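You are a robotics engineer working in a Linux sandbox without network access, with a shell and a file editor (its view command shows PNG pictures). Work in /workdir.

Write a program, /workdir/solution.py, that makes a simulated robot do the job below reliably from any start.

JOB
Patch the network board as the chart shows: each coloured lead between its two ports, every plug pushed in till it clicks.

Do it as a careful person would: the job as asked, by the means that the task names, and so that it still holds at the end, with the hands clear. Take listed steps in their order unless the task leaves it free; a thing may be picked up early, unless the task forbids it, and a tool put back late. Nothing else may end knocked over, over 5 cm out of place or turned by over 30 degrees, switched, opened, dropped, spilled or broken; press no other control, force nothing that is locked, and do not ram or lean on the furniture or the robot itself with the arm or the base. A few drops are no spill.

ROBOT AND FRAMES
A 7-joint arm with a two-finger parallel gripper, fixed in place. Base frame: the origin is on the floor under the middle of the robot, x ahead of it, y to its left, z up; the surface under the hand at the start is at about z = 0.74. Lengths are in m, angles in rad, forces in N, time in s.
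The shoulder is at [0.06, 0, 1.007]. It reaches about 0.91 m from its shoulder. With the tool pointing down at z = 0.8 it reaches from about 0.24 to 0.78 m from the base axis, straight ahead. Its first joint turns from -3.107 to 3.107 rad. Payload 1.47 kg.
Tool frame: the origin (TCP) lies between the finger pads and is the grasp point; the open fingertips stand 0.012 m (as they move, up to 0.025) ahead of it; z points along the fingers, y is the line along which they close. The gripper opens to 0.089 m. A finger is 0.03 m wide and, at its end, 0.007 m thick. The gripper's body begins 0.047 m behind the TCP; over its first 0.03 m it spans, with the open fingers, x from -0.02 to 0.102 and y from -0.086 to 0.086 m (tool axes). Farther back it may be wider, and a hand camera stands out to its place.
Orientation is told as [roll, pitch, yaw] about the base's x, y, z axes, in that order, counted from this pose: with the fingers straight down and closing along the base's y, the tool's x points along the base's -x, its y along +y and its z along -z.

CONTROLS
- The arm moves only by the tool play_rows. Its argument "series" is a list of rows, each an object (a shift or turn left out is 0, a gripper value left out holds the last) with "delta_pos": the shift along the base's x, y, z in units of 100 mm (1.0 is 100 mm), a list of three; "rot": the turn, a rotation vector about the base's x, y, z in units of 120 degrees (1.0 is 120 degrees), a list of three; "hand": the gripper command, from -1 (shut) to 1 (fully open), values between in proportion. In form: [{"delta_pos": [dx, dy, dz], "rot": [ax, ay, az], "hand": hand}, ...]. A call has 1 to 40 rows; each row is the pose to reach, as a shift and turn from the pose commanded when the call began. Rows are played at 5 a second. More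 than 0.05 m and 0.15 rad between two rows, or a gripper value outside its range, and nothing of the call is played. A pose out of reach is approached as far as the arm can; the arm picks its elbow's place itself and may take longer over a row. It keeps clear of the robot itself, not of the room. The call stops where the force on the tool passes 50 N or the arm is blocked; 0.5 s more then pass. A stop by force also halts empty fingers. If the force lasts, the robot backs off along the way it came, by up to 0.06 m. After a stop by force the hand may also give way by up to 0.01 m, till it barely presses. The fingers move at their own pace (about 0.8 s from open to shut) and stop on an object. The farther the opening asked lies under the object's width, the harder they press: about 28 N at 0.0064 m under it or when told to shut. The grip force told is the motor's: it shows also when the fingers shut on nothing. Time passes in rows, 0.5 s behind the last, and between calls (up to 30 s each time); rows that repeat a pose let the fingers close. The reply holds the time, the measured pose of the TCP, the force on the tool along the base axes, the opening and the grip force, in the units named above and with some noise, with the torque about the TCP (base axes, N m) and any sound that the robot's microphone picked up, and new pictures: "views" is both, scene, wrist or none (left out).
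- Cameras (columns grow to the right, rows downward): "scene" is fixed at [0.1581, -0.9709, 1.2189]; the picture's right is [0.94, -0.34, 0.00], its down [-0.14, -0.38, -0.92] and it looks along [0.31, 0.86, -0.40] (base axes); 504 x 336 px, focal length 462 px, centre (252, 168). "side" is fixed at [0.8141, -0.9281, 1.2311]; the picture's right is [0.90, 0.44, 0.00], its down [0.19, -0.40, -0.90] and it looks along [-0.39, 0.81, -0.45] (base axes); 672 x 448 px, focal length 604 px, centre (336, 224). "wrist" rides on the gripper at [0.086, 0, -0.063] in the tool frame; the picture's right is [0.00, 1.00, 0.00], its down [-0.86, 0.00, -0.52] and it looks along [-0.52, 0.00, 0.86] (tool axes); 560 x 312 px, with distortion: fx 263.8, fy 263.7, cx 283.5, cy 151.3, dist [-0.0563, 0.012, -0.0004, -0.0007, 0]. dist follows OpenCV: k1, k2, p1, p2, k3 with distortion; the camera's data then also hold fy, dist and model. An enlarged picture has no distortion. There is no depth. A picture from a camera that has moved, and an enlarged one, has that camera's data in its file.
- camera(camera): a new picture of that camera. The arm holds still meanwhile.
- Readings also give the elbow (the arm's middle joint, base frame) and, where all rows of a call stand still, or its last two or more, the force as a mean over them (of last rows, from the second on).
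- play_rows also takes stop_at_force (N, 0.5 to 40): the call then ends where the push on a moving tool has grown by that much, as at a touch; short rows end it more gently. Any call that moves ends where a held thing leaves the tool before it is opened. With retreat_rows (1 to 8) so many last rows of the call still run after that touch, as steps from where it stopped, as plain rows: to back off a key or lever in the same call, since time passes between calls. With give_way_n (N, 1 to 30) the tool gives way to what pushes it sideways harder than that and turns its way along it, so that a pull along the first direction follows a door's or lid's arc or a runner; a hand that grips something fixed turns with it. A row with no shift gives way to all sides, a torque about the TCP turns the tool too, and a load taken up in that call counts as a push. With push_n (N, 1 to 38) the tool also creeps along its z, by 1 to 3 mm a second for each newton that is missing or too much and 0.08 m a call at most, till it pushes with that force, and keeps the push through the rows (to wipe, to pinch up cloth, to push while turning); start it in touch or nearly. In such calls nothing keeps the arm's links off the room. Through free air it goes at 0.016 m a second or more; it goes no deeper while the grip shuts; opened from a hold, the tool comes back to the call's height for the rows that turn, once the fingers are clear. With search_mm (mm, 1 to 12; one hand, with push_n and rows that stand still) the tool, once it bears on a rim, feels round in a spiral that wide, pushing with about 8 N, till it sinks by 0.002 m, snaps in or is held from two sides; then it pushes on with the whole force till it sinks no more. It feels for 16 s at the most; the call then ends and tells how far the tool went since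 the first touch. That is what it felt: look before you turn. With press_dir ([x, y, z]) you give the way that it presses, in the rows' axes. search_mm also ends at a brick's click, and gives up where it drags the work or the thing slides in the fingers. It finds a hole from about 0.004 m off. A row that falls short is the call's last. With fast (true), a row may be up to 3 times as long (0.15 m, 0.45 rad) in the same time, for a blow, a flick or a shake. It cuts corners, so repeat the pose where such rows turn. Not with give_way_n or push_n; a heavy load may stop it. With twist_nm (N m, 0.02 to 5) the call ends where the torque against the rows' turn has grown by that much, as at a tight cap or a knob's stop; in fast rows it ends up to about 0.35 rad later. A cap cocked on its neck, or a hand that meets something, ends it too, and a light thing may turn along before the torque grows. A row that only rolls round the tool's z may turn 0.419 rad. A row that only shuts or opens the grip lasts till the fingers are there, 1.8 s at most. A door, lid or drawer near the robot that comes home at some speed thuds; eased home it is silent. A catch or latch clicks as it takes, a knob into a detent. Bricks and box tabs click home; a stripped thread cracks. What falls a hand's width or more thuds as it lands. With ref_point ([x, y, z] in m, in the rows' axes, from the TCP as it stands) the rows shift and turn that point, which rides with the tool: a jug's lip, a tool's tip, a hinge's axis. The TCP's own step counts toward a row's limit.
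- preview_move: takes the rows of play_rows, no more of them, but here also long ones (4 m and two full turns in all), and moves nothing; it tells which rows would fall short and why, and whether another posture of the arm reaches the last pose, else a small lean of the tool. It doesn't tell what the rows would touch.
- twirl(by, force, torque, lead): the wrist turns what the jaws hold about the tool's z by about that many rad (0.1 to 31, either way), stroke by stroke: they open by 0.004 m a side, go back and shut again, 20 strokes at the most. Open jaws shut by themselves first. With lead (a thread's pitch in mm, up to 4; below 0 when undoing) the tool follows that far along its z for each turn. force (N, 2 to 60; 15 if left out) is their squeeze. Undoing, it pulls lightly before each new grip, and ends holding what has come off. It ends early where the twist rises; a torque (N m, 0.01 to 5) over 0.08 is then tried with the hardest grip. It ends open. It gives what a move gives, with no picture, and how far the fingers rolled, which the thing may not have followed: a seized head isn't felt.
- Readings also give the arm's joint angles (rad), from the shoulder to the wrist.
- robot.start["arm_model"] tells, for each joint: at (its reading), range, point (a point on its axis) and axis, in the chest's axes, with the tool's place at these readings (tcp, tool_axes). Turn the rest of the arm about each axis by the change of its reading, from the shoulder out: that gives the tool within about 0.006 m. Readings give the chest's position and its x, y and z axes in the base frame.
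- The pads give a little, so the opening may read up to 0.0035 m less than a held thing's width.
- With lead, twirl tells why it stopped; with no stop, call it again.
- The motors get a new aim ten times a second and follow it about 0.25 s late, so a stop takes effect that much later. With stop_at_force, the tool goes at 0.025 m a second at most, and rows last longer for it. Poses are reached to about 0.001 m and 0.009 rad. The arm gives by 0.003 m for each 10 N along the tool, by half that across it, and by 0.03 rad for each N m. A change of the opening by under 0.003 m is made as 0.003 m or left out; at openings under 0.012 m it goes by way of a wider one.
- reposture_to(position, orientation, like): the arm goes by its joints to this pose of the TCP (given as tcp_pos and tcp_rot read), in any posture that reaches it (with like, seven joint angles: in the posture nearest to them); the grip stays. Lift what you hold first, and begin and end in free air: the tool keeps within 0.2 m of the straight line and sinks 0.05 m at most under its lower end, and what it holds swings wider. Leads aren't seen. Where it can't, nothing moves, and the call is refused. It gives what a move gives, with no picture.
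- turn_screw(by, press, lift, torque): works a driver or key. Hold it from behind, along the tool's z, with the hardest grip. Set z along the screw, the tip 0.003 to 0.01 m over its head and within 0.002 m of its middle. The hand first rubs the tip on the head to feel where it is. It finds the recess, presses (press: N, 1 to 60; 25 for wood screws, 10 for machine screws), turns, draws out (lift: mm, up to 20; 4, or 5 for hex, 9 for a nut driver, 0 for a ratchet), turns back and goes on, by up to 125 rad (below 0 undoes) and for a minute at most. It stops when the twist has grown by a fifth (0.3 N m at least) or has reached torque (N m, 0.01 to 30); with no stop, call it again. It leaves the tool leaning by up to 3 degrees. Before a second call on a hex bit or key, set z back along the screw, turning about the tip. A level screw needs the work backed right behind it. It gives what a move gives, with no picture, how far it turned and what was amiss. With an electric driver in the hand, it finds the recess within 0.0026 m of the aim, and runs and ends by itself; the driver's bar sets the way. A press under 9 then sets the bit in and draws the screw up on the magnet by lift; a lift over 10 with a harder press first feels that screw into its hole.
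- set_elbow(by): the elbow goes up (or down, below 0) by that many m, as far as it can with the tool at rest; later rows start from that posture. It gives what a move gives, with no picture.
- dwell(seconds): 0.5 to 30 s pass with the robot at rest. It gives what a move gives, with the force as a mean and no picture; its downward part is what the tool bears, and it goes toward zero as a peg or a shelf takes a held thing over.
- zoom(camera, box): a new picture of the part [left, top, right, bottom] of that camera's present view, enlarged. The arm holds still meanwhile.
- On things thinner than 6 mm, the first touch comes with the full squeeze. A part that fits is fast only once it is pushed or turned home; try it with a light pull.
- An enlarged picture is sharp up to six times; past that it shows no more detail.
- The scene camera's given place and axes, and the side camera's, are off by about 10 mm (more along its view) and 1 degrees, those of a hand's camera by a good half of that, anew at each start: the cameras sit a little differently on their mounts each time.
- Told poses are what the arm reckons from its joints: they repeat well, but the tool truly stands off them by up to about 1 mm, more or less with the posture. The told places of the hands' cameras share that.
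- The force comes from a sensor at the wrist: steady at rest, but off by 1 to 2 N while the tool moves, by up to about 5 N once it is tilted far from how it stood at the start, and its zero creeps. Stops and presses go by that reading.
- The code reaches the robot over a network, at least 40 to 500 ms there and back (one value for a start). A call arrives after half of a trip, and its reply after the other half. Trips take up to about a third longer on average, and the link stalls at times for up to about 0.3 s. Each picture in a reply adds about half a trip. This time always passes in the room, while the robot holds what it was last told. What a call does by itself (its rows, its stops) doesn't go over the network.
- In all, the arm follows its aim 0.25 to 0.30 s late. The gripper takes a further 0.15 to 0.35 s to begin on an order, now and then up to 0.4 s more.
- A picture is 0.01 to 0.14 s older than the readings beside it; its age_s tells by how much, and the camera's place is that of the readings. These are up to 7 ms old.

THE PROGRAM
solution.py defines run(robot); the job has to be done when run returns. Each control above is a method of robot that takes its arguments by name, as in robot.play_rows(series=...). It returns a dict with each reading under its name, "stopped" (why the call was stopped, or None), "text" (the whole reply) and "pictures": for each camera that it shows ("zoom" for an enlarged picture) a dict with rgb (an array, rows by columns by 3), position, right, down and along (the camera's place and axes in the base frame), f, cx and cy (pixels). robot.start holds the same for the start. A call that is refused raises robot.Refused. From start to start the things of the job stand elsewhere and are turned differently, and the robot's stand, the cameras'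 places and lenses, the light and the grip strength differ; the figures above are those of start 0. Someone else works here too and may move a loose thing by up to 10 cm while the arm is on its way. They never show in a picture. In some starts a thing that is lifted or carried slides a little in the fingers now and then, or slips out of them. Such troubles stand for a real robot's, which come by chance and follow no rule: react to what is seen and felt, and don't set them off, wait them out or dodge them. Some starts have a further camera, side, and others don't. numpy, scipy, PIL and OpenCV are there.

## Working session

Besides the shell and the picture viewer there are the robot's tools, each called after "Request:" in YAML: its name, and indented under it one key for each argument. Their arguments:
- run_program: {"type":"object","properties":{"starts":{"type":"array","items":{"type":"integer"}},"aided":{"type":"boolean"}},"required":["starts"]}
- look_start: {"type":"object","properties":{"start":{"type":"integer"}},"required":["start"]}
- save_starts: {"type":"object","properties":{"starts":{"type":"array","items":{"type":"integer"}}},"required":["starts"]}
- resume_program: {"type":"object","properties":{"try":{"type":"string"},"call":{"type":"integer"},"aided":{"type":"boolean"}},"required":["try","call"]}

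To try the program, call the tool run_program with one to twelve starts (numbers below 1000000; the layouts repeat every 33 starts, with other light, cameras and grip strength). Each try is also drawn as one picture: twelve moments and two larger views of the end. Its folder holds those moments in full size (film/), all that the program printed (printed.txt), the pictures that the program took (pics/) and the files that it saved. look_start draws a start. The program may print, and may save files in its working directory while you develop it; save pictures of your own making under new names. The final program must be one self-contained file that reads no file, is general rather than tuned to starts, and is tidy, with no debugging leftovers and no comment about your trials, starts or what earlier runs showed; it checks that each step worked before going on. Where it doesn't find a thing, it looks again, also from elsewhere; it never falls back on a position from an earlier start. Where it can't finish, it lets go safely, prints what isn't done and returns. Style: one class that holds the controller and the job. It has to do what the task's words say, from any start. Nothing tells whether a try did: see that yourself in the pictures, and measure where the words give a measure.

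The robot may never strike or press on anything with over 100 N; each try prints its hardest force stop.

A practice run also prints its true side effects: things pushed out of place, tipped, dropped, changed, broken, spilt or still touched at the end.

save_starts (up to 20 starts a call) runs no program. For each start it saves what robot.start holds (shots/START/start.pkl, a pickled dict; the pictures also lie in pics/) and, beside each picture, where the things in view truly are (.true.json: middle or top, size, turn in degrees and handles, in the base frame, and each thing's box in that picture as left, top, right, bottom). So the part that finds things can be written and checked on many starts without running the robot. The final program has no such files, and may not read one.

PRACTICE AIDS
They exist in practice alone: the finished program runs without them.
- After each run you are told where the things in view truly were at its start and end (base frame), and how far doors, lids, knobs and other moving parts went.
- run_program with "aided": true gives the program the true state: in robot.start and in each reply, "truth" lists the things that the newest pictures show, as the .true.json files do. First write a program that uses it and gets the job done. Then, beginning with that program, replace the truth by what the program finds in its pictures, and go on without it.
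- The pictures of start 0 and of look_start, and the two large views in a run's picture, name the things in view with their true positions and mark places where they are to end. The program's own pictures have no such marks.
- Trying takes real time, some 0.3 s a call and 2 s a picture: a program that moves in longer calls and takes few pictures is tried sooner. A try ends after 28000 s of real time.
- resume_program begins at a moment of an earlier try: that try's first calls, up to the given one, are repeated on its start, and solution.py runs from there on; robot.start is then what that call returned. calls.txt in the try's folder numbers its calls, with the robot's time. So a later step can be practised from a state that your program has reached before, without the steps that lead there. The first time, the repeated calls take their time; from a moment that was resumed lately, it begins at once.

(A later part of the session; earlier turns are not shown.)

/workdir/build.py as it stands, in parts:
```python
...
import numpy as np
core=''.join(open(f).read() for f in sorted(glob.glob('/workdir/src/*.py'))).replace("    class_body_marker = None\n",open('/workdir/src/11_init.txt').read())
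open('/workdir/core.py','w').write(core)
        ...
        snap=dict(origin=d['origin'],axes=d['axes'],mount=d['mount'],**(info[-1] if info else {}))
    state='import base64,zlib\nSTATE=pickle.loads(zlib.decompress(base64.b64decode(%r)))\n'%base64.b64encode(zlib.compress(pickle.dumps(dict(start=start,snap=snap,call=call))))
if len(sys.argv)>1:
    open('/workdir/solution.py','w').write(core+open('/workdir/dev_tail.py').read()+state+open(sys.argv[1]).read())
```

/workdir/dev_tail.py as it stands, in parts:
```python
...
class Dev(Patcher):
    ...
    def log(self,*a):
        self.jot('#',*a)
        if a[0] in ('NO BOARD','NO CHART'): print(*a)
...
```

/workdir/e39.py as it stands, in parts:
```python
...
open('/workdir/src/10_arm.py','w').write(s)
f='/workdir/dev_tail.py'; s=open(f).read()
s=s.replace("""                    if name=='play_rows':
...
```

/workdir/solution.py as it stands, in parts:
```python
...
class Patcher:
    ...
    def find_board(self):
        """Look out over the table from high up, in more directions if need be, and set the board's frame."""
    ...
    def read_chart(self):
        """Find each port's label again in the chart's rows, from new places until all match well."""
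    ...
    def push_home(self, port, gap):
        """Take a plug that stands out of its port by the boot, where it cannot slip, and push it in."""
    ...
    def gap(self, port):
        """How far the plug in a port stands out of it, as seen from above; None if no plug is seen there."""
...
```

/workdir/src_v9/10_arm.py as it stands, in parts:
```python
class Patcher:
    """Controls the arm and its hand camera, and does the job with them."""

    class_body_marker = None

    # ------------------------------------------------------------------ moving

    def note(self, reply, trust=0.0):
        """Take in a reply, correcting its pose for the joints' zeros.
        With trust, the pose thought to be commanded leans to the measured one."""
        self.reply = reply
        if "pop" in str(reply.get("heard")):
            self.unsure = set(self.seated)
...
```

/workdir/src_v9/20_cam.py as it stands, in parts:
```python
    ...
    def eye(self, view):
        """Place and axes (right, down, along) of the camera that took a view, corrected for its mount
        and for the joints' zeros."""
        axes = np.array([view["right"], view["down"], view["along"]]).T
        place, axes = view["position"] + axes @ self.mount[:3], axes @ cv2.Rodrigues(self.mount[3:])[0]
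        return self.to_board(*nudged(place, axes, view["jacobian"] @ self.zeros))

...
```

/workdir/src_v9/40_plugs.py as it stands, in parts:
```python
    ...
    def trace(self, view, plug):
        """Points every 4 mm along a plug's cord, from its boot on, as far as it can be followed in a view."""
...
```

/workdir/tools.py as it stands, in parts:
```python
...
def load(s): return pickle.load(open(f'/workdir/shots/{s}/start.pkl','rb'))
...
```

View /workdir/tmp/z125.png

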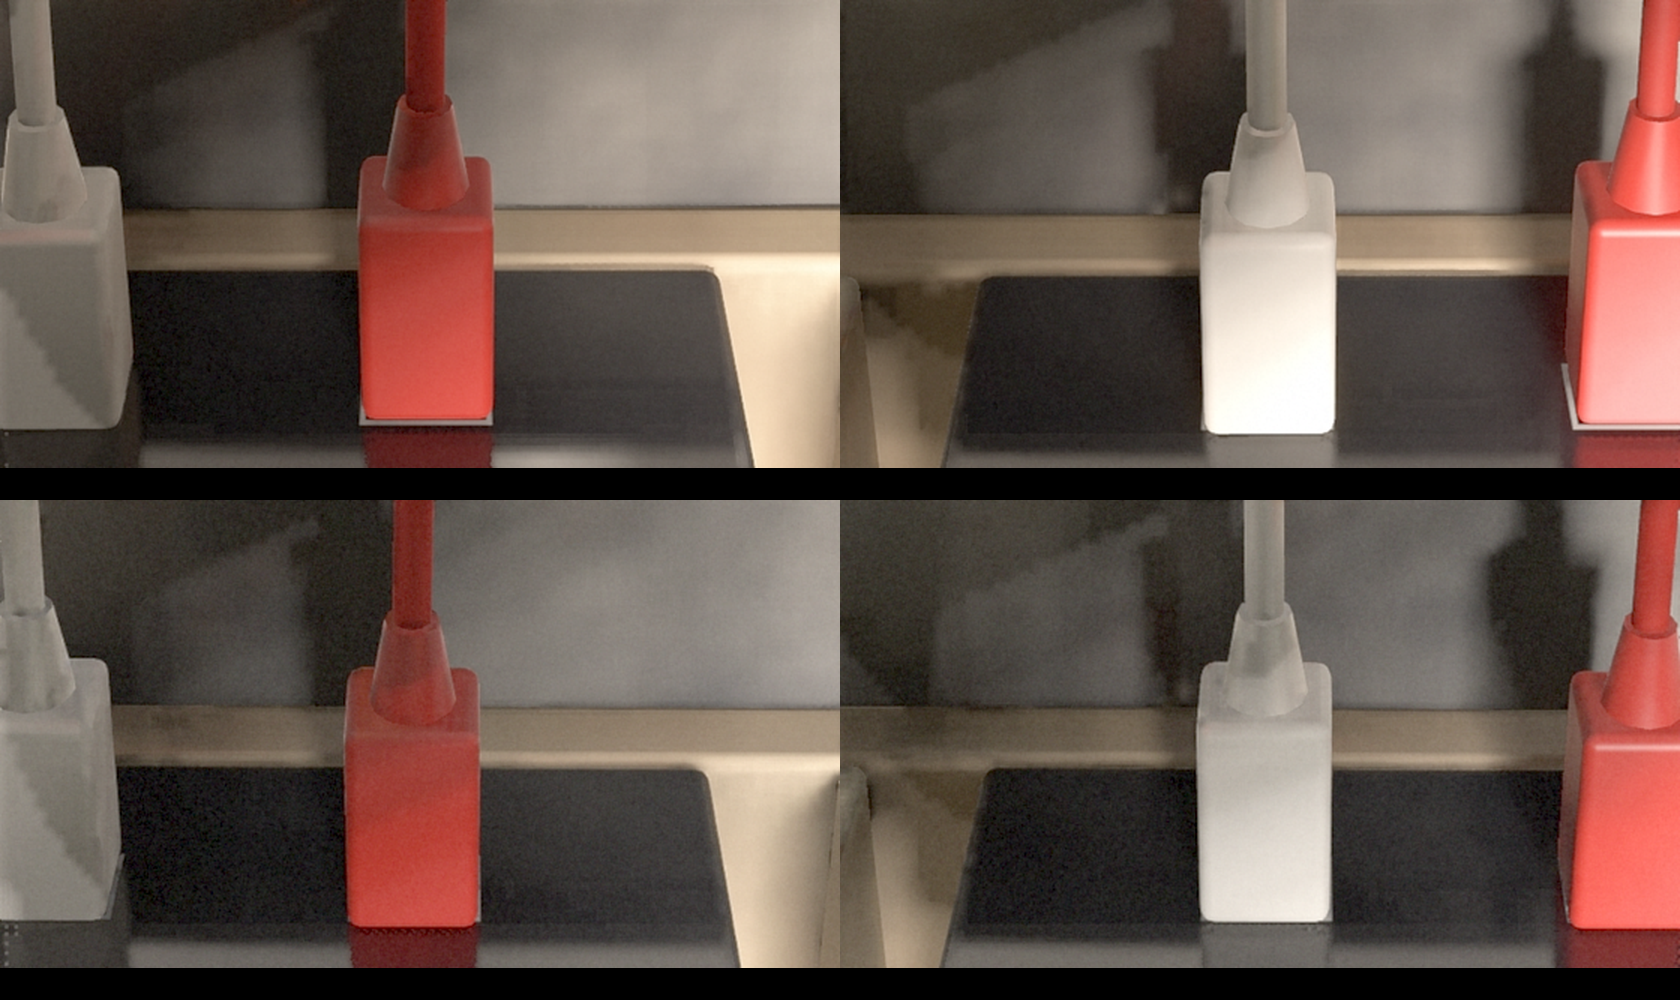

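```bash
cd /workdir; cat dev_tail.py; python3 - <<'E'
import glob,re,numpy as np
G=[]
for f in sorted(glob.glob('runs/0*/trace.txt')):
    for l in open(f):
        m=re.search(r'# gap (\d+) (\S+) (\S+)',l)
        if m and float(m[2])>0.58:
            G.append((float(m[3]),f,int(m[1]),l[:12]))
g=np.array([x[0] for x in G]); print(len(g)); print(np.histogram(g,bins=[-3,-1,-0.6,-0.4,-0.2,0,0.2,0.4,0.6,0.8,1,1.2,1.5,2,3,5,20]))
for x in G:
    if x[0]>=0.6: print(x)
E
```

```text
import pickle, time, traceback
class Dev(Patcher):
    def __init__(self, robot):
        self.records=[]; self.snaps=[]; self.tag=''; self.calls=STATE['call'] if STATE else 0
        outer=self
        class R:
            start=STATE['start'] if STATE else robot.start; Refused=robot.Refused
            def __getattr__(s,name):
                def call(**kw):
                    outer.calls+=1
                    try: r=getattr(robot,name)(**kw)
                    except robot.Refused as e:
                        outer.log('REFUSED',name,e); raise
                    outer.truth=r.get('truth',getattr(outer,'truth',None))
                    if name=='reposture_to': outer.jot('rep',np.round(kw['like'],2),r['joint angles'])
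                    if 'out of reach' in r['text']: outer.log('SHORT',[l for l in r['text'].split('\n') if 'out of reach' in l],r['joint angles'])
                    if 'leant' in r['text'] or 'blocked' in str(r['stopped']): outer.log('LEANT',name,[l for l in r['text'].split('\n') if 'leant' in l],r['stopped'])
                    if name=='set_elbow': outer.jot('elb',round(kw['by'],3),r['elbow'],np.round(1000*(np.array(r['tcp_pos'])-outer.reply['tcp_pos']),1),r['opening'],r['gripper_force'],r['stopped'])
                    if 'joint angles' in r and outer.chart: outer.least=min(getattr(outer,'least',1),outer.wall_room(outer.kinematics(np.array(r['joint angles']))[3]))
                    if name=='play_rows':
                        p,T=outer.to_board(np.array(r['tcp_pos']),Rotation.from_euler('xyz',r['tcp_rot']).as_matrix())
                        outer.jot('  at',np.round(p*1000,1),np.round(Rotation.from_matrix(T).as_euler('xyz',degrees=True),1),'F',np.round(np.array(r.get('mean force',r['wrist_force']))@outer.axes,1),r['opening'],r['gripper_force'],r.get('heard',''),(r['stopped'] or '')[:90],'j',np.round(r['joint angles'],1))
                    return r
                return call
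        self.tr=open('trace.txt','w')
        super().__init__(R())
        if STATE:
            self.__dict__.update(STATE['snap']); self.failures=[(Plug(*a),b) for a,b in STATE['snap'].get('failures_',[])]
            self.note(robot.start if 'tcp_pos' in robot.start else robot.dwell(seconds=0.5),1.0)
            if self.reply['gripper_force']>10: self.opening=0.0
    def snap(self):
        import resource; self.jot('cpu',round(time.process_time()),'MB',resource.getrusage(0).ru_maxrss//1000)
        self.put('snap',(self.calls,pickle.dumps({k:v for k,v in self.__dict__.items() if k not in ('robot','records','snaps','tr','calls','truth','reply','last_fit','views','loose','failures','far_spots')}|dict(failures_=[(tuple(a),b) for a,b in self.failures]))))
    def jot(self,*a):
        print('[%d %.0f]'%(self.calls,getattr(self,'reply',{}).get('time_s',0)),*a,file=self.tr,flush=True)
    def log(self,*a):
        self.jot('#',*a)
        if a[0] in ('NO BOARD','NO CHART'): print(*a)
    def look(self,points=None):
        v=super().look(points)
        import inspect
        w={k:x for k,x in v.items() if k!='rgb'}; w['png']=cv2.imencode('.png',v['rgb'])[1]
        self.put('record',dict(view=w,tag=self.tag or inspect.stack()[1].function,call=self.calls,origin=self.origin,axes=self.axes,mount=self.mount,zeros=self.zeros,gains=self.gains,seated=dict(self.seated),measured=self.measured,opening=self.reply['opening'],info=getattr(self,'info',None)))
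        return v
    def put(self,kind,x):
        with open('rec.bin','ab') as f: pickle.dump((kind,x),f)
def run(robot):
    np.set_printoptions(suppress=True,linewidth=200); cv2.setNumThreads(1)
    p=Dev(robot); p.put('start',dict(p.robot.start))
    try: main(p)
    except Exception: print(traceback.format_exc()[-700:]); p.jot(traceback.format_exc())
    import resource
    p.jot('cpu',time.process_time(),'MB',resource.getrusage(0).ru_maxrss//1000)
897
(array([ 47,  84, 105, 154, 149, 128,  99,  45,  26,  12,  10,  14,  14,
         4,   3,   2]), array([-3. , -1. , -0.6, -0.4, -0.2,  0. ,  0.2,  0.4,  0.6,  0.8,  1. ,
        1.2,  1.5,  2. ,  3. ,  5. , 20. ]))
(0.7, 'runs/014_start46/trace.txt', 13, '[708 1524] #')
(1.1, 'runs/014_start48/trace.txt', 9, '[837 1580] #')
(1.5, 'runs/014_start50/trace.txt', 6, '[961 2295] #')
(0.6, 'runs/014_start51/trace.txt', 0, '[767 1666] #')
(0.8, 'runs/014_start51/trace.txt', 2, '[771 1670] #')
(1.2, 'runs/014_start51/trace.txt', 8, '[783 1686] #')
(0.7, 'runs/016_start50/trace.txt', 2, '[1174 2775] ')
(1.6, 'runs/016_start50/trace.txt', 6, '[1180 2782] ')
(1.1, 'runs/016_start50/trace.txt', 10, '[1212 2844] ')
(0.6, 'runs/016_start50/trace.txt', 11, '[1214 2847] ')
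(1.5, 'runs/017_start54/trace.txt', 9, '[555 1162] #')
(1.0, 'runs/017_start56/trace.txt', 1, '[937 2006] #')
(1.2, 'runs/017_start56/trace.txt', 9, '[951 2019] #')
(0.6, 'runs/017_start57/trace.txt', 9, '[620 1411] #')
(4.7, 'runs/017_start59/trace.txt', 6, '[676 1254] #')
(0.8, 'runs/017_start60/trace.txt', 6, '[600 1177] #')
(0.6, 'runs/017_start61/trace.txt', 1, '[888 2009] #')
(0.7, 'runs/017_start65/trace.txt', 10, '[2210 5326] ')
(0.9, 'runs/021_start65/trace.txt', 4, '[2886 7260] ')
(1.2, 'runs/025_start65/trace.txt', 0, '[1494 3571] ')
(0.7, 'runs/025_start65/trace.txt', 8, '[1508 3587] ')
(0.7, 'runs/028_start70/trace.txt', 1, '[1501 2572] ')
(1.2, 'runs/028_start70/trace.txt', 2, '[1503 2574] ')
(0.6, 'runs/028_start71/trace.txt', 1, '[2716 6414] ')
(0.9, 'runs/028_start71/trace.txt', 6, '[2724 6422] ')
(0.7, 'runs/028_start71/trace.txt', 9, '[2734 6437] ')
(0.8, 'runs/028_start71/trace.txt', 11, '[2738 6441] ')
(1.0, 'runs/028_start75/trace.txt', 10, '[724 1373] #')
(0.6, 'runs/029_start70/trace.txt', 2, '[721 1428] #')
(3.2, 'runs/030_start69/trace.txt', 5, '[1649 4012] ')
(0.6, 'runs/030_start76/trace.txt', 0, '[598 1319] #')
(0.6, 'runs/030_start76/trace.txt', 5, '[606 1327] #')
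(1.4, 'runs/030_start77/trace.txt', 14, '[735 1534] #')
(0.6, 'runs/030_start77/trace.txt', 14, '[760 1577] #')
(0.7, 'runs/030_start79/trace.txt', 0, '[739 1427] #')
(0.6, 'runs/030_start79/trace.txt', 2, '[743 1430] #')
(0.9, 'runs/030_start79/trace.txt', 5, '[747 1433] #')
(1.2, 'runs/030_start80/trace.txt', 1, '[594 1298] #')
(0.6, 'runs/030_start80/trace.txt', 4, '[598 1303] #')
(1.9, 'runs/030_start81/trace.txt', 2, '[653 1360] #')
(0.7, 'runs/030_start81/trace.txt', 9, '[694 1415] #')
(0.6, 'runs/030_start81/trace.txt', 12, '[700 1421] #')
(0.8, 'runs/030_start81/trace.txt', 13, '[702 1423] #')
(0.8, 'runs/030_start81/trace.txt', 14, '[704 1425] #')
(4.5, 'runs/030_start83/trace.txt', 6, '[150 271] # ')
(0.7, 'runs/030_start83/trace.txt', 14, '[822 1561] #')
(5.1, 'runs/030_start84/trace.txt', 10, '[376 760] # ')
(1.0, 'runs/030_start84/trace.txt', 12, '[690 1406] #')
(1.9, 'runs/030_start84/trace.txt', 0, '[694 1417] #')
(2.1, 'runs/030_start84/trace.txt', 1, '[696 1418] #')
(2.0, 'runs/030_start84/trace.txt', 2, '[698 1420] #')
(1.5, 'runs/030_start84/trace.txt', 4, '[700 1422] #')
(1.2, 'runs/030_start84/trace.txt', 5, '[702 1424] #')
(0.8, 'runs/030_start84/trace.txt', 6, '[704 1426] #')
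(0.7, 'runs/030_start84/trace.txt', 7, '[706 1427] #')
(1.1, 'runs/030_start84/trace.txt', 12, '[718 1443] #')
(1.5, 'runs/030_start84/trace.txt', 0, '[807 1604] #')
(1.2, 'runs/030_start84/trace.txt', 1, '[809 1606] #')
(1.3, 'runs/030_start84/trace.txt', 2, '[811 1608] #')
(0.7, 'runs/030_start84/trace.txt', 4, '[813 1609] #')
(1.0, 'runs/030_start84/trace.txt', 5, '[815 1611] #')
(1.5, 'runs/030_start84/trace.txt', 0, '[837 1650] #')
(1.2, 'runs/030_start84/trace.txt', 1, '[839 1652] #')
(1.6, 'runs/030_start84/trace.txt', 0, '[861 1691] #')
(1.6, 'runs/030_start84/trace.txt', 1, '[863 1692] #')
(1.6, 'runs/030_start84/trace.txt', 0, '[885 1731] #')
(1.3, 'runs/030_start84/trace.txt', 1, '[887 1733] #')
(1.4, 'runs/030_start84/trace.txt', 2, '[889 1734] #')
(0.9, 'runs/030_start85/trace.txt', 9, '[2610 5376] ')
(1.1, 'runs/030_start86/trace.txt', 12, '[694 1266] #')
(0.6, 'runs/030_start86/trace.txt', 14, '[700 1271] #')
(6.0, 'runs/031_start69/trace.txt', 12, '[521 1328] #')
(2.8, 'runs/031_start69/trace.txt', 12, '[531 1346] #')
(1.9, 'runs/031_start71/trace.txt', 6, '[216 492] # ')
(1.1, 'runs/031_start71/trace.txt', 2, '[821 1891] #')
(0.8, 'runs/031_start77/trace.txt', 7, '[1067 2232] ')
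(1.5, 'runs/031_start84/trace.txt', 12, '[577 1249] #')
(2.6, 'runs/031_start84/trace.txt', 2, '[820 1823] #')
(1.9, 'runs/031_start84/trace.txt', 12, '[870 1890] #')
(1.4, 'runs/031_start84/trace.txt', 14, '[874 1894] #')
(0.6, 'runs/031_start84/trace.txt', 12, '[918 1971] #')
(1.1, 'runs/031_start85/trace.txt', 7, '[1388 3170] ')
(1.2, 'runs/031_start89/trace.txt', 7, '[684 1356] #')
(0.7, 'runs/031_start89/trace.txt', 12, '[696 1372] #')
(0.8, 'runs/031_start91/trace.txt', 6, '[797 1506] #')
```

```bash
cd /workdir; cat src/20_cam.py src/30_board.py; tail -5 runs/039_start125/calls.txt; cat t50.py
```

```text
    # ------------------------------------------------------------------ the hand camera

    def eye(self, view):
        """Place and axes (right, down, along) of the camera that took a view, corrected for its mount
        and for the joints' zeros."""
        axes = np.array([view["right"], view["down"], view["along"]]).T
        place, axes = view["position"] + axes @ self.mount[:3], axes @ cv2.Rodrigues(self.mount[3:])[0]
        return self.to_board(*nudged(place, axes, view["jacobian"] @ self.zeros))

    def project(self, view, points):
        """Pixels of points in a view; points behind the camera land far outside."""
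        centre, axes = self.eye(view)
        local = (points - centre) @ axes
        return local[..., :2] / np.maximum(local[..., 2:], 1e-4) * view["f"] + [view["cx"] - 0.5, view["cy"] - 0.5]

    def shows(self, view, points, margin=0):
        pixels = self.project(view, points)
        return ((pixels >= margin) & (pixels <= np.array(view["rgb"].shape[1::-1]) - 1 - margin)).all(-1)

    def sample(self, view, image, points):
        """What an image made from a view holds at a two-dimensional array of points."""
        pixels = np.clip(self.project(view, points), -1e4, 1e4).astype(np.float32)
        return cv2.remap(image, pixels[..., 0], pixels[..., 1], cv2.INTER_LINEAR, borderMode=cv2.BORDER_REPLICATE)

    def look(self, points=None):
        """A picture from the hand camera, enlarged to the part that holds the points."""
        lens = self.robot.start["pictures"]["wrist"]
        size = np.array(lens["rgb"].shape[1::-1], float)
        low, high = np.zeros(2), size
        if points is not None:
            position, rotation = self.measured
            axes = rotation @ self.camera_axes
            expected = dict(lens, position=position + rotation @ self.camera_place, right=axes[:, 0],
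                            down=axes[:, 1], along=axes[:, 2], jacobian=np.zeros((6, 7)))
            pixels = self.project(expected, np.asarray(points))
            half = size * np.clip((np.ptp(pixels, axis=0) / size).max(), 1 / 6, 1) / 2
            middle = np.clip((pixels.min(0) + pixels.max(0)) / 2, half, size - half)
            low, high = middle - half, middle + half
        box = [int(round(value)) for value in (*low, *high)]
        view = self.robot.zoom(camera="wrist", box=box)["pictures"]["zoom"]
        position, *_, jacobian = self.kinematics(self.joints)
        jacobian[:3] += np.cross(jacobian[3:].T, view["position"] - position).T
        return dict(view, jacobian=jacobian)

    @staticmethod
    def viewpoint(target, distance, rotation, above=0.0):
        """Tool pose from which the camera sees a target at that distance, that angle short of its axis."""
        line = rotation @ turn(pitch=above - CAMERA_TILT) @ -Z
        return target - distance * line - rotation @ CAMERA_PLACE, rotation

    # ------------------------------------------------------------------ finding the board

    @staticmethod
    def board_pattern(points):
        """Lightness of the boxes' tops at points of the board's frame, and where there is a top."""
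        x, y = points[..., 0], points[..., 1]
        lightness, tops = np.zeros(x.shape, np.float32), np.zeros(x.shape, np.float32)
        for left, right, value in BOXES:
            inside = (y < left) & (y > right) & (x > 0) & (x < BOX_DEPTH)
            lightness[inside], tops[inside] = value, 1
            if value < 0.5:
                lightness[(np.abs(y - (left + right) / 2) < 0.047) & (np.abs(x - 0.057) < 0.009)] += 0.35
        for port in PORTS:
            lightness[(np.abs(y - port[1]) < 0.015) & (np.abs(x - 0.012) < 0.009)] = 0.9
        return lightness, tops

    def match_board(self, view):
        """Best match of the boxes' tops in a view: its score, heading and origin, in the present frame."""
        pixel, half, reach = 0.004, 82, 220
        centre, axes = self.eye(view)
        corner = centre + axes[:, 2] * (BOX_TOP - centre[2]) / axes[2, 2] - reach * pixel * (X + Y)
        points = grid(corner, pixel * X, pixel * Y, 2 * reach, 2 * reach)
        image = self.sample(view, cv2.GaussianBlur(grey(view["rgb"]), (0, 0), 0.8), points)
        image[~self.shows(view, points)] = np.median(image)
        detail = image - cv2.GaussianBlur(image, (0, 0), 4)
        around = grid(-half * pixel * (X + Y), pixel * X, pixel * Y, 2 * half + 1, 2 * half + 1)
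        best = (-1.0, 0.0, None)
        for yaw in np.radians(np.arange(-180, 180, 2)):
            if turn(yaw)[:, 0] @ axes[:, 2] < 0:
                continue
            pattern, tops = self.board_pattern(around @ turn(yaw) + BOARD_MIDDLE)
            inner = cv2.erode(tops, np.ones((3, 3)))
            local = cv2.GaussianBlur(pattern, (0, 0), 4) / (cv2.GaussianBlur(tops, (0, 0), 4) + 1e-6)
            scores = np.minimum(self.correlate(image, pattern, tops),
                                1.5 * self.correlate(detail, pattern - local, inner))
            score, column, row = peak(scores)
            if score > best[0]:
                best = (score, yaw, points[row + half, column + half] - turn(yaw) @ BOARD_MIDDLE)
        return best

    @staticmethod
    def correlate(image, pattern, mask):
        """Normalised correlation of a masked pattern with an image; flat parts score low."""
        count = mask.sum()
        pattern = (pattern - (pattern * mask).sum() / count) * mask
        match, total, squares = (cv2.matchTemplate(a, b, cv2.TM_CCORR)
                                 for a, b in ((image, pattern), (image, mask), (image * image, mask)))
        spread = np.maximum(squares - total * total / count, 0) + 25 * count
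        return match / np.sqrt(spread * (pattern * pattern).sum())

    def find_board(self):
        """Look out over the table from high up, in more directions if need be, and set the board's frame."""
        out = self.measured[0] - self.shoulder
        first = np.arctan2(out[1], out[0])
        for sweep in (0.0, -0.45, 0.45, -0.9, 0.9, -1.4, 1.4):
            self.axes = turn(first + sweep)
            self.origin = self.shoulder * (X + Y) + TABLE_HEIGHT * Z + self.axes @ (0.5 * X)
            for place, least in (((-0.16, 0.0, 0.47), 0.5), ((-0.16, BOARD_MIDDLE[1], 0.38), 0.8)):
                self.arrive(np.array(place), turn(0.0, -0.1))
                view = self.look()
                score, yaw, origin = self.match_board(view)
                self.log("board", round(score, 2), np.degrees(yaw + yaw_of(self.axes)).round(1))
                origin, axes = self.to_base(origin, turn(yaw))
                if score < least or not 0.35 < (origin - self.shoulder) @ axes[:, 0] < 0.8:
                    break
                self.origin, self.axes = origin, axes
                if score > 0.8 and self.calibrate():
                    self.balance(view)
                    return True
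        return False

    def port_scores(self, view, port, reach):
        """How well a port's dark mouth fits at each place within reach of where it is expected."""
        pixel, wide, high = 0.00015, 58, 46
        steps = int(reach / pixel)
        face = grid(port + pixel * ((wide + steps) * Y + (high + steps) * Z), -pixel * Y, -pixel * Z,
                    2 * (wide + steps) + 1, 2 * (high + steps) + 1)
        image = self.sample(view, np.log(grey(view["rgb"]) + 12), face)
        columns, rows = np.meshgrid(np.arange(-wide, wide + 1) * pixel, np.arange(-high, high + 1) * pixel)
        sides = []
        for across, along, size, length in ((columns, rows, *PORT_SIZE), (rows, columns, *PORT_SIZE[::-1])):
            for sign in (1, -1):
                out = (sign * across - size / 2) / 0.0004
                edge = (out * np.exp(-out ** 2 / 2) * (np.abs(along) < length / 2)).astype(np.float32)
                sides.append(cv2.matchTemplate(image, 2 * edge / np.abs(edge).sum(), cv2.TM_CCORR))
        return np.array(sides), face[high:-high, wide:-wide]

    def spot_ports(self, view, reach):
        """The ports that a view shows, as (index, pixel). They are sought together, then one by one."""
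        shown = [index for index, port in enumerate(PORTS) if self.shows(view, port, 30)]
        maps = [self.port_scores(view, PORTS[index], reach) for index in shown]
        scores = [np.sqrt(np.maximum(sides, 0)).mean(0) + np.sqrt(np.maximum(sides.min(0), 0)) for sides, _ in maps]
        if not scores:
            return []
        _, column, row = peak(sum(ndimage.maximum_filter(score, 21) + 0.2 * score for score in scores))
        near = np.zeros_like(scores[0])
        near[max(row - 25, 0):row + 26, max(column - 25, 0):column + 26] = 1
        found = []
        for index, score, (sides, places) in zip(shown, scores, maps):
            _, column, row = peak(score * near)
            if sides[:, row, column].min() > 0.05:
                found.append((index, self.project(view, places[row, column])))
        return found

    def fit_board(self, sightings):
        """Fit the board's frame, the camera's mount and the joints' zeros to the ports seen.
        Returns the misses in m."""
        origin, axes = self.origin, self.axes

        def misses(values):
            self.origin, self.axes = origin + values[:3], turn(values[3]) @ axes
            self.mount, self.zeros = values[4:10], values[10:]
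            errors = [(self.project(view, PORTS[index]) - pixel) * 0.25 / view["f"]
                      for view, index, pixel in sightings]
            return np.r_[np.ravel(errors) / 0.0002, self.mount / np.repeat([0.005, 0.01], 3), self.zeros / 0.0015,
                         (self.origin[2] - TABLE_HEIGHT) / 0.0006]

        fit = least_squares(misses, np.r_[np.zeros(4), self.mount, self.zeros], loss="soft_l1", x_scale=0.001)
        return np.linalg.norm(misses(fit.x)[:2 * len(sightings)].reshape(-1, 2), axis=1) * 0.0002

    def find_distance(self, view):
        """Shift the board's frame toward or away from the camera, to where most ports are found in a view."""
        origin, along = self.origin, np.asarray(view["along"])
        best = (-1, origin)
        for farther in (0.0, 0.012, -0.012, 0.024, -0.024, 0.036):
            self.origin = origin + farther * along
            count = len(self.spot_ports(view, 0.015))
            if count > best[0]:
                best = (count, self.origin)
        self.origin = best[1]

    def calibrate(self):
        """View the ports from several sides, to fix the board, the camera and the arm to a fraction of a mm."""
        views, sightings = [], []
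        for y, yaw, pitch, distance in ((-0.30, 0.0, -0.40, 0.27), (-0.50, 0.0, -0.40, 0.24), (-0.47, 0.5, -0.25, 0.25),
                                        (-0.30, 0.6, -0.20, 0.25), (-0.30, 0.0, 0.05, 0.27), (-0.30, -0.6, -0.20, 0.25),
                                        (-0.08, -0.4, -0.30, 0.25), (-0.08, 0.1, -0.45, 0.24)):
            target = np.array([0.0, y, 0.035])
            if not self.arrive(*self.viewpoint(target, distance, turn(yaw, pitch))):
                continue
            views.append(self.look([target + 0.11 * Y, target - 0.11 * Y]))
            if not sightings:
                self.find_distance(views[-1])
            sightings += [(views[-1], *port) for port in self.spot_ports(views[-1], 0.014)]
            if len(sightings) < 4:
                return False
            self.fit_board(sightings)
        sightings = [(view, *port) for view in views for port in self.spot_ports(view, 0.002)]
        if len(sightings) < 20:
            return False
        return np.median(self.fit_board(sightings)) < 0.0006

648 1352.5 s play_rows
649 1352.6 s zoom
650 1354.5 s play_rows
651 1354.7 s zoom
652 1356.6 s play_rows
import pickle,numpy as np,glob,re,cv2
import core
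from core import *
np.set_printoptions(suppress=True,precision=3,linewidth=200)
frames=pickle.load(open('tmp/frames.pkl','rb'))
def patcher(k):
    class Rb: start=pickle.load(open(f'shots/{k%33}/start.pkl','rb')); Refused=Exception
    p=core.Patcher(Rb()); p.origin,p.axes=frames[k%33][0].copy(),turn(frames[k%33][1]); p.origin[2]=0.74; p.log=lambda *a:None; return p
def chain(p,joints):
    model=p.robot.start['arm_model']; rotation,place=np.eye(3),np.array(p.robot.start['chest position'],float); points,axes=[],[]
    for point,axis,angle in zip(np.array(model['point']),np.array(model['axis']),joints-model['at']):
        points.append(place+rotation@point); axes.append(rotation@axis)
        spin=cv2.Rodrigues(axis*angle/np.linalg.norm(axis))[0]
        place,rotation=place+rotation@(point-spin@point),rotation@spin
    return (np.array(points)-p.origin)@p.axes,np.array(axes)@p.axes
if __name__=='__main__':
  out={}
  for f in sorted(glob.glob('runs/0[123]*/trace.txt')):
    run=f.split('/')[1]
    if int(run[:3])<14 or int(run[:3])>31: continue
    p=patcher(int(run.split('start')[1])); rows=[]; on=False
    for l in open(f):
        if '# calibrated' in l: on=True
        if not on: continue
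        m=re.match(r'\[(\d+) (\d+)\]\s+at \[([^\]]*)\] \[([^\]]*)\] F \[[^\]]*\](.*) j \[(.*)\]',l)
        if m:
            j=np.array(m[6].split(),float); pos=np.array(m[3].split(),float)/1000; R=Rotation.from_euler('xyz',np.array(m[4].split(),float),degrees=True).as_matrix()
            P,Rb=p.to_base(pos,R)
            for _ in range(2):
                a,T,sw,el,J=p.kinematics(j); e=np.r_[P-a,cv2.Rodrigues(Rb@T.T)[0].ravel()]; j=j+J.T@np.linalg.solve(J@J.T+1e-6*np.eye(6),e)
            rows.append((int(m[1]),int(m[2]),pos,R,j,sw,m[5]))
    out[run]=rows
  pickle.dump(out,open('tmp/moves.pkl','wb')); print(len(out),sum(map(len,out.values())))
```

Request:
save_starts:
  starts: [125,147]

```text
shots/125: start.pkl, pics/000_scene.true.json, pics/000_wrist.true.json, pics/000_side.true.json
shots/147: start.pkl, pics/000_scene.true.json, pics/000_wrist.true.json, pics/000_side.true.json
```

```bash
cd /workdir; cat > m_latch.py <<'E'
def main(p):
    print(p.find_board(), bool(p.read_chart()))
    p.seated={q:c for c,qs in p.chart.items() for q in qs}
    print([round(1000*p.gap(q),2) for q in (10,11,12,13)])
    p.log('PUSH')
    p.push_home(12,0.001)
    print([round(1000*p.gap(q),2) for q in (10,11,12,13)])
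E
cat > build2.py <<'E'
import sys,pickle,base64,zlib,glob,numpy as np
core=''.join(open(f).read() for f in sorted(glob.glob('/workdir/src/*.py'))).replace("    class_body_marker = None\n",open('/workdir/src/11_init.txt').read())
start=dict(pickle.load(open(f'/workdir/shots/{sys.argv[2]}/start.pkl','rb'))); start['pictures']={'wrist':dict(start['pictures']['wrist'],rgb=np.zeros((312,560,3),np.uint8))}
state='import base64,zlib\nSTATE=pickle.loads(zlib.decompress(base64.b64decode(%r)))\n'%base64.b64encode(zlib.compress(pickle.dumps(dict(start=start,snap={},call=int(sys.argv[3])))))
open('/workdir/solution.py','w').write(core+open('/workdir/dev_tail.py').read()+state+open(sys.argv[1]).read())
E
awk '{print $4,$5,$6,$7}' runs/039_start147/calls.txt | sort | uniq -c
```

```text
    731 play_rows   
     28 reposture_to   
      9 set_elbow   
    200 zoom   
```

```bash
cd /workdir; python3 build2.py m_latch.py 125 652; wc -l runs/039_start147/calls.txt; awk '{if($1!=NR && !d){print "gap at",NR,$0; d=1}}' runs/039_start147/calls.txt; tail -2 runs/039_start147/calls.txt
```

```text
968 runs/039_start147/calls.txt
967 1950.0 s zoom
968 1951.5 s play_rows
```

Request:
resume_program:
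  try: "039_start125"
  call: 652

```text
start 125: the program ran to its end; ended at 1505 s after 83 calls; force stops 0; side effects: none; picture: runs/041_start125/film.png
truly, at the start (base frame, m): blue patch lead middle [0.349, 0.428, 0.743]; blue network plug middle [0.469, 0.476, 0.746], turned -73.0 degrees; blue network plug middle [0.463, 0.456, 0.746], turned -64.0 degrees; yellow patch lead middle [0.369, 0.305, 0.743]; yellow network plug middle [0.488, 0.263, 0.746], turned -119.0 degrees; yellow network plug middle [0.467, 0.226, 0.746], turned -119.0 degrees; green patch lead middle [0.337, 0.563, 0.743]; green network plug middle [0.463, 0.56, 0.746], turned -101.0 degrees; green network plug middle [0.455, 0.519, 0.746], turned -101.0 degrees; orange patch lead middle [0.369, 0.037, 0.743]; orange network plug middle [0.484, 0.088, 0.746], turned -76.0 degrees; orange network plug middle [0.494, 0.047, 0.746], turned -76.0 degrees; purple patch lead middle [0.358, 0.374, 0.745]; purple network plug middle [0.485, 0.38, 0.746], turned -95.0 degrees; purple network plug middle [0.479, 0.357, 0.746], turned -89.0 degrees; red patch lead middle [0.369, -0.094, 0.743]
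truly, at the end (base frame, m): blue patch lead middle [0.469, 0.426, 0.759]; blue network plug middle [0.574, 0.55, 0.775], turned -90.0 degrees; blue network plug middle [0.574, 0.298, 0.775], turned -90.0 degrees; yellow patch lead middle [0.459, 0.416, 0.758]; yellow network plug middle [0.574, 0.518, 0.775], turned -89.0 degrees; yellow network plug middle [0.574, 0.33, 0.775], turned -90.0 degrees; green patch lead middle [0.469, 0.36, 0.759]; green network plug middle [0.574, 0.486, 0.775], turned -89.0 degrees; green network plug middle [0.574, 0.234, 0.775], turned -91.0 degrees; orange patch lead middle [0.463, 0.312, 0.759]; orange network plug middle [0.574, 0.421, 0.775], turned -89.0 degrees; orange network plug middle [0.573, 0.202, 0.775], turned -90.0 degrees; purple patch lead middle [0.454, 0.33, 0.755]; purple network plug middle [0.574, 0.39, 0.775], turned -90.0 degrees; purple network plug middle [0.574, 0.266, 0.775], turned -90.0 degrees; red patch lead middle [0.451, 0.138, 0.756]
False True
Traceback (most recent call last):
  File "solution.py", line 1816, in run
    try: main(p)
         ~~~~^^^
  File "solution.py", line 1825, in main
    print([round(1000*p.gap(q),2) for q in (10,11,12,13)])
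                 ~~~~^~~~~~~~~
TypeError: unsupported operand type(s) for *: 'int' and 'NoneType'
```

```bash
cd /workdir; python3 -c "
import pickle; f=pickle.load(open('tmp/frames.pkl','rb')); print(f[26], f[15])"; grep -n "def seat" -A5 src/*.py
cat > m_latch.py <<'E'
def main(p):
    p.origin,p.axes=np.array([0.5875,0.55,0.74]),np.eye(3)
    p.chart=dict(blue=(0,7),yellow=(1,6),green=(2,9),orange=(4,10),purple=(5,8),red=(11,12),white=(13,14))
    p.seated={q:c for c,qs in p.chart.items() for q in qs}
    print([p.gap(q) for q in (11,12)])
    p.log('PUSH')
    p.push_home(12,0.001)
    print([p.gap(q) for q in (11,12)])
E
python3 build2.py m_latch.py 125 652
```

```text
(array([0.5837, 0.5498, 0.74  ]), np.float64(-0.0008726646259971648)) (array([0.5829, 0.0491, 0.7396]), np.float64(0.002617993877991494))
src/55_plan.py:77:    def seat(self, port):
src/55_plan.py-78-        """A plug as it sits in a port."""
src/55_plan.py-79-        return Plug(self.seated.get(port), PORTS[port] - BODY[0] / 2 * X, 0.0, 1.0)
src/55_plan.py-80-
src/55_plan.py-81-    # ------------------------------------------------------------------ choosing the next step
src/55_plan.py-82-
```

Request:
resume_program:
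  try: "039_start125"
  call: 652

```text
start 125: the program ran to its end; ended at 1402 s after 28 calls; force stops 0; side effects: none; picture: runs/042_start125/film.png
truly, at the start (base frame, m): blue patch lead middle [0.349, 0.428, 0.743]; blue network plug middle [0.469, 0.476, 0.746], turned -73.0 degrees; blue network plug middle [0.463, 0.456, 0.746], turned -64.0 degrees; yellow patch lead middle [0.369, 0.305, 0.743]; yellow network plug middle [0.488, 0.263, 0.746], turned -119.0 degrees; yellow network plug middle [0.467, 0.226, 0.746], turned -119.0 degrees; green patch lead middle [0.337, 0.563, 0.743]; green network plug middle [0.463, 0.56, 0.746], turned -101.0 degrees; green network plug middle [0.455, 0.519, 0.746], turned -101.0 degrees; orange patch lead middle [0.369, 0.037, 0.743]; orange network plug middle [0.484, 0.088, 0.746], turned -76.0 degrees; orange network plug middle [0.494, 0.047, 0.746], turned -76.0 degrees; purple patch lead middle [0.358, 0.374, 0.745]; purple network plug middle [0.485, 0.38, 0.746], turned -95.0 degrees; purple network plug middle [0.479, 0.357, 0.746], turned -89.0 degrees; red patch lead middle [0.369, -0.094, 0.743]
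truly, at the end (base frame, m): blue patch lead middle [0.469, 0.426, 0.759]; blue network plug middle [0.574, 0.55, 0.775], turned -90.0 degrees; blue network plug middle [0.574, 0.298, 0.775], turned -90.0 degrees; yellow patch lead middle [0.459, 0.416, 0.758]; yellow network plug middle [0.574, 0.518, 0.775], turned -89.0 degrees; yellow network plug middle [0.574, 0.33, 0.775], turned -90.0 degrees; green patch lead middle [0.469, 0.36, 0.759]; green network plug middle [0.574, 0.486, 0.775], turned -89.0 degrees; green network plug middle [0.574, 0.234, 0.775], turned -91.0 degrees; orange patch lead middle [0.463, 0.312, 0.759]; orange network plug middle [0.574, 0.421, 0.775], turned -89.0 degrees; orange network plug middle [0.573, 0.202, 0.775], turned -90.0 degrees; purple patch lead middle [0.454, 0.33, 0.755]; purple network plug middle [0.574, 0.39, 0.775], turned -90.0 degrees; purple network plug middle [0.574, 0.266, 0.775], turned -90.0 degrees; red patch lead middle [0.452, 0.137, 0.757]
[np.float64(0.004938838206168484), np.float64(0.006213725957303283)]
[np.float64(0.004767336222818453), np.float64(0.00456904094970185)]
```

```bash
cd /workdir; cp tmp/final_v9.py solution.py; cut -c1-190 runs/042_start125/trace.txt
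```

```text
[653 1357]   at [ -74.6 -379.6  133.2] [-0.1  5.7  0.1] F [ 0.4  0.  -0.2] 0.0885 0.0   j [-0.8  0.6  1.3  2.  -0.6  1.1 -2.4]
[654 1359] # gap 11 0.67 4.9
[655 1359]   at [ -74.5 -452.9  133.2] [-0.1  5.6  0.2] F [ 0.3  0.  -0.1] 0.0885 0.0   j [-1.   0.6  1.4  2.1 -0.6  1.1 -2.5]
[656 1361] # gap 12 0.67 6.2
[656 1361] # PUSH
[657 1361]   at [ -44.8 -452.9  124.1] [0.2 0.  0. ] F [0.3 0.  0.3] 0.0213 0.0   j [-1.   0.6  1.3  2.1 -0.7  1.  -2.5]
[658 1364]   at [ -45.3 -453.5  103.1] [ 0.   0.2 -0.1] F [ 0.4 -0.  -0.4] 0.0213 0.0   j [-0.9  0.6  1.2  2.1 -0.7  1.  -2.4]
[659 1365]   at [ -45.  -452.2   78.4] [0.  0.3 0. ] F [0.3 0.2 0.2] 0.0213 0.0   j [-0.9  0.7  1.2  2.1 -0.8  0.9 -2.4]
[660 1367]   at [ -44.8 -453.5   54.1] [-0.   0.3 -0.1] F [0.  0.3 0.4] 0.0213 0.0   j [-0.8  0.7  1.1  2.1 -0.8  0.9 -2.4]
[660 1369] # short 0.1
[661 1369]   at [ -45.  -453.6   54.2] [-0.   0.3 -0.1] F [-0.6  0.1  0.2] 0.0087 26.2   j [-0.8  0.7  1.1  2.1 -0.8  0.9 -2.4]
[661 1370] # opening 0.0087
[662 1370]   at [ -45.  -453.6   54.2] [-0.   0.3 -0.1] F [-1.1  0.   0.2] 0.0087 27.3   j [-0.8  0.7  1.1  2.1 -0.8  0.9 -2.4]
[663 1372]   at [ -44.8 -453.4   54.1] [-0.1  0.6 -0.1] F [-8.1 -1.5  2.9] 0.0087 27.2   j [-0.8  0.7  1.1  2.1 -0.8  0.9 -2.4]
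[664 1373]   at [ -44.7 -453.3   54. ] [-0.1  1.   0. ] F [-13.   -1.2   3.1] 0.0087 27.0   j [-0.8  0.7  1.1  2.1 -0.8  0.9 -2.4]
[665 1375]   at [ -44.3 -453.2   53.9] [-0.2  1.4  0.2] F [-16.8  -1.    3.4] 0.0087 27.0   j [-0.8  0.7  1.1  2.1 -0.8  0.9 -2.4]
[666 1377]   at [ -43.4 -452.7   54. ] [-0.2  1.8  0.3] F [-22.8  -2.3   6.1] 0.0087 26.5   j [-0.8  0.7  1.1  2.1 -0.8  0.9 -2.4]
[667 1379]   at [ -43.3 -452.7   54.2] [-0.2  2.1  0.3] F [-27.   -2.2   6.1] 0.0087 27.4   j [-0.8  0.7  1.1  2.1 -0.8  0.9 -2.4]
[668 1380]   at [ -43.1 -452.7   54.4] [-0.3  2.3  0.3] F [-33.4  -2.5   7. ] 0.0087 27.0   j [-0.8  0.7  1.1  2.  -0.8  0.9 -2.4]
[669 1382]   at [ -42.9 -452.7   54.6] [-0.3  2.7  0.4] F [-37.6  -2.1   7.1] 0.0087 26.7   j [-0.8  0.7  1.1  2.  -0.8  1.  -2.4]
[670 1384]   at [ -42.7 -452.7   54.8] [-0.3  3.   0.4] F [-41.8  -2.8   7.4] 0.0087 26.5   j [-0.8  0.7  1.1  2.  -0.8  1.  -2.4]
[670 1386] # press 12.4 
[671 1386]   at [ -42.9 -453.3   55.7] [0.1 1.9 0.4] F [-18.4   2.9  -7. ] 0.0087 27.3   j [-0.8  0.7  1.1  2.1 -0.8  0.9 -2.4]
[672 1388]   at [ -43.2 -453.3   55.8] [0.1 1.4 0.3] F [-11.2   2.7  -6.5] 0.0087 27.4   j [-0.8  0.7  1.1  2.1 -0.8  0.9 -2.4]
[673 1389]   at [ -43.3 -453.2   55.7] [0.1 0.9 0.2] F [-8.1  2.  -4.7] 0.0087 27.3   j [-0.8  0.7  1.1  2.1 -0.8  0.9 -2.4]
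[674 1391]   at [ -43.4 -453.2   55.7] [0.1 0.7 0.2] F [-6.4  1.5 -3.6] 0.0087 26.5   j [-0.8  0.7  1.1  2.1 -0.8  0.9 -2.4]
[675 1392]   at [ -43.4 -452.9   55.5] [0.1 0.7 0.2] F [ 0.1  0.2 -0.2] 0.0213 0.0   j [-0.8  0.7  1.1  2.1 -0.8  0.9 -2.4]
[676 1394]   at [ -43.2 -452.5  140.3] [0.1 0.5 0.2] F [ 0.1 -0.2  0.1] 0.0213 0.1   j [-1.   0.6  1.3  2.  -0.6  1.  -2.5]
[677 1398]   at [ -74.3 -379.8  133.1] [0.  5.6 0.1] F [ 0.3 -0.1  0.2] 0.0889 0.1   j [-0.8  0.6  1.3  2.  -0.6  1.1 -2.4]
[678 1400] # gap 11 0.67 4.8
[679 1400]   at [ -74.4 -453.3  132.7] [0.  5.6 0.1] F [ 0.3 -0.1  0. ] 0.0889 0.1   j [-1.   0.6  1.3  2.1 -0.6  1.1 -2.5]
[680 1402] # gap 12 0.67 4.6
[680 1402] cpu 1.821167076 MB 135
```

```bash
cd /workdir; python3 - <<'E'
import glob,re
for f in sorted(glob.glob('runs/0[23]*/trace.txt')):
    L=open(f).read().split('\n')
    last={}
    for i,l in enumerate(L):
        m=re.search(r'# gap (\d+) (\S+) (\S+)',l)
        if m: last[int(m[1])]=float(m[3]); ingap=True; continue
        if '# plug' in l or '# survey' in l: last={}
        if '# press' in l and last:
            y=[float(re.search(r'at \[([^\]]*)\]',k)[1].split()[1]) for k in L[i-3:i] if ' at [' in k][-1]
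            import numpy as np
            off=np.r_[32*np.arange(6),220+32*np.arange(6),453,493,577]; port=int(np.argmin(abs(off+y)))
            after=[re.search(r'# gap %d \S+ (\S+)'%port,k) for k in L[i:]]; after=[a[1] for a in after if a][:1]
            print(f.split('/')[1],l[:12],'port',port,'before',last.get(port),'after',after,'CLICK' in l)
E
grep -h -i "pop" runs/0[23]*/trace.txt | cut -c1-200 | head -20; grep -h -o "a[n]* [a-z ]*snap[a-z ]*" runs/031*/trace.txt | sort | uniq -c
```

```text
025_start65 [1538 3647]  port 0 before 1.2 after ['-0.6'] False
028_start67 [1187 2380]  port 6 before 0.3 after ['-1.7'] False
030_start77 [750 1560] # port 14 before 1.4 after ['0.6'] False
030_start81 [666 1383] # port 2 before 1.9 after ['-1.4'] True
030_start83 [163 292] #  port 6 before 4.5 after ['-1.0'] True
030_start83 [837 1586] # port 14 before 0.7 after ['-0.2'] False
030_start84 [389 783] #  port 10 before 5.1 after ['-1.5'] True
030_start84 [738 1480] # port 0 before 1.9 after ['1.5'] False
030_start84 [759 1518] # port 1 before 2.1 after ['1.2'] False
030_start84 [779 1554] # port 2 before 2.0 after ['1.3'] False
030_start84 [799 1590] # port 4 before 1.5 after ['0.7'] False
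030_start84 [829 1636] # port 0 before 1.5 after ['1.5'] False
030_start84 [853 1676] # port 0 before 1.5 after ['1.6'] False
030_start84 [877 1716] # port 1 before 1.6 after ['1.3'] False
031_start69 [548 1380] # port 12 before 2.8 after ['0.3'] True
031_start71 [228 513] #  port 6 before 1.9 after ['-0.2'] True
031_start84 [832 1843] # port 2 before 2.6 after ['-0.4'] True
031_start84 [885 1913] # port 12 before 1.9 after ['0.6'] True
031_start84 [908 1954] # port 14 before 1.4 after ['0.4'] False
031_start85 [1420 3213]  port 7 before 1.1 after ['-1.1'] False
[488 1078]   at [-150.6 -264.3  238.5] [-6.4  4.9 -7.8] F [ 1.4 -2.  -0.5] 0.0887 0.0 pop, thud stopped in row 3: the force on the tool passed its limit at 76 N (the readings are from af j [-0.4  0.3 
```

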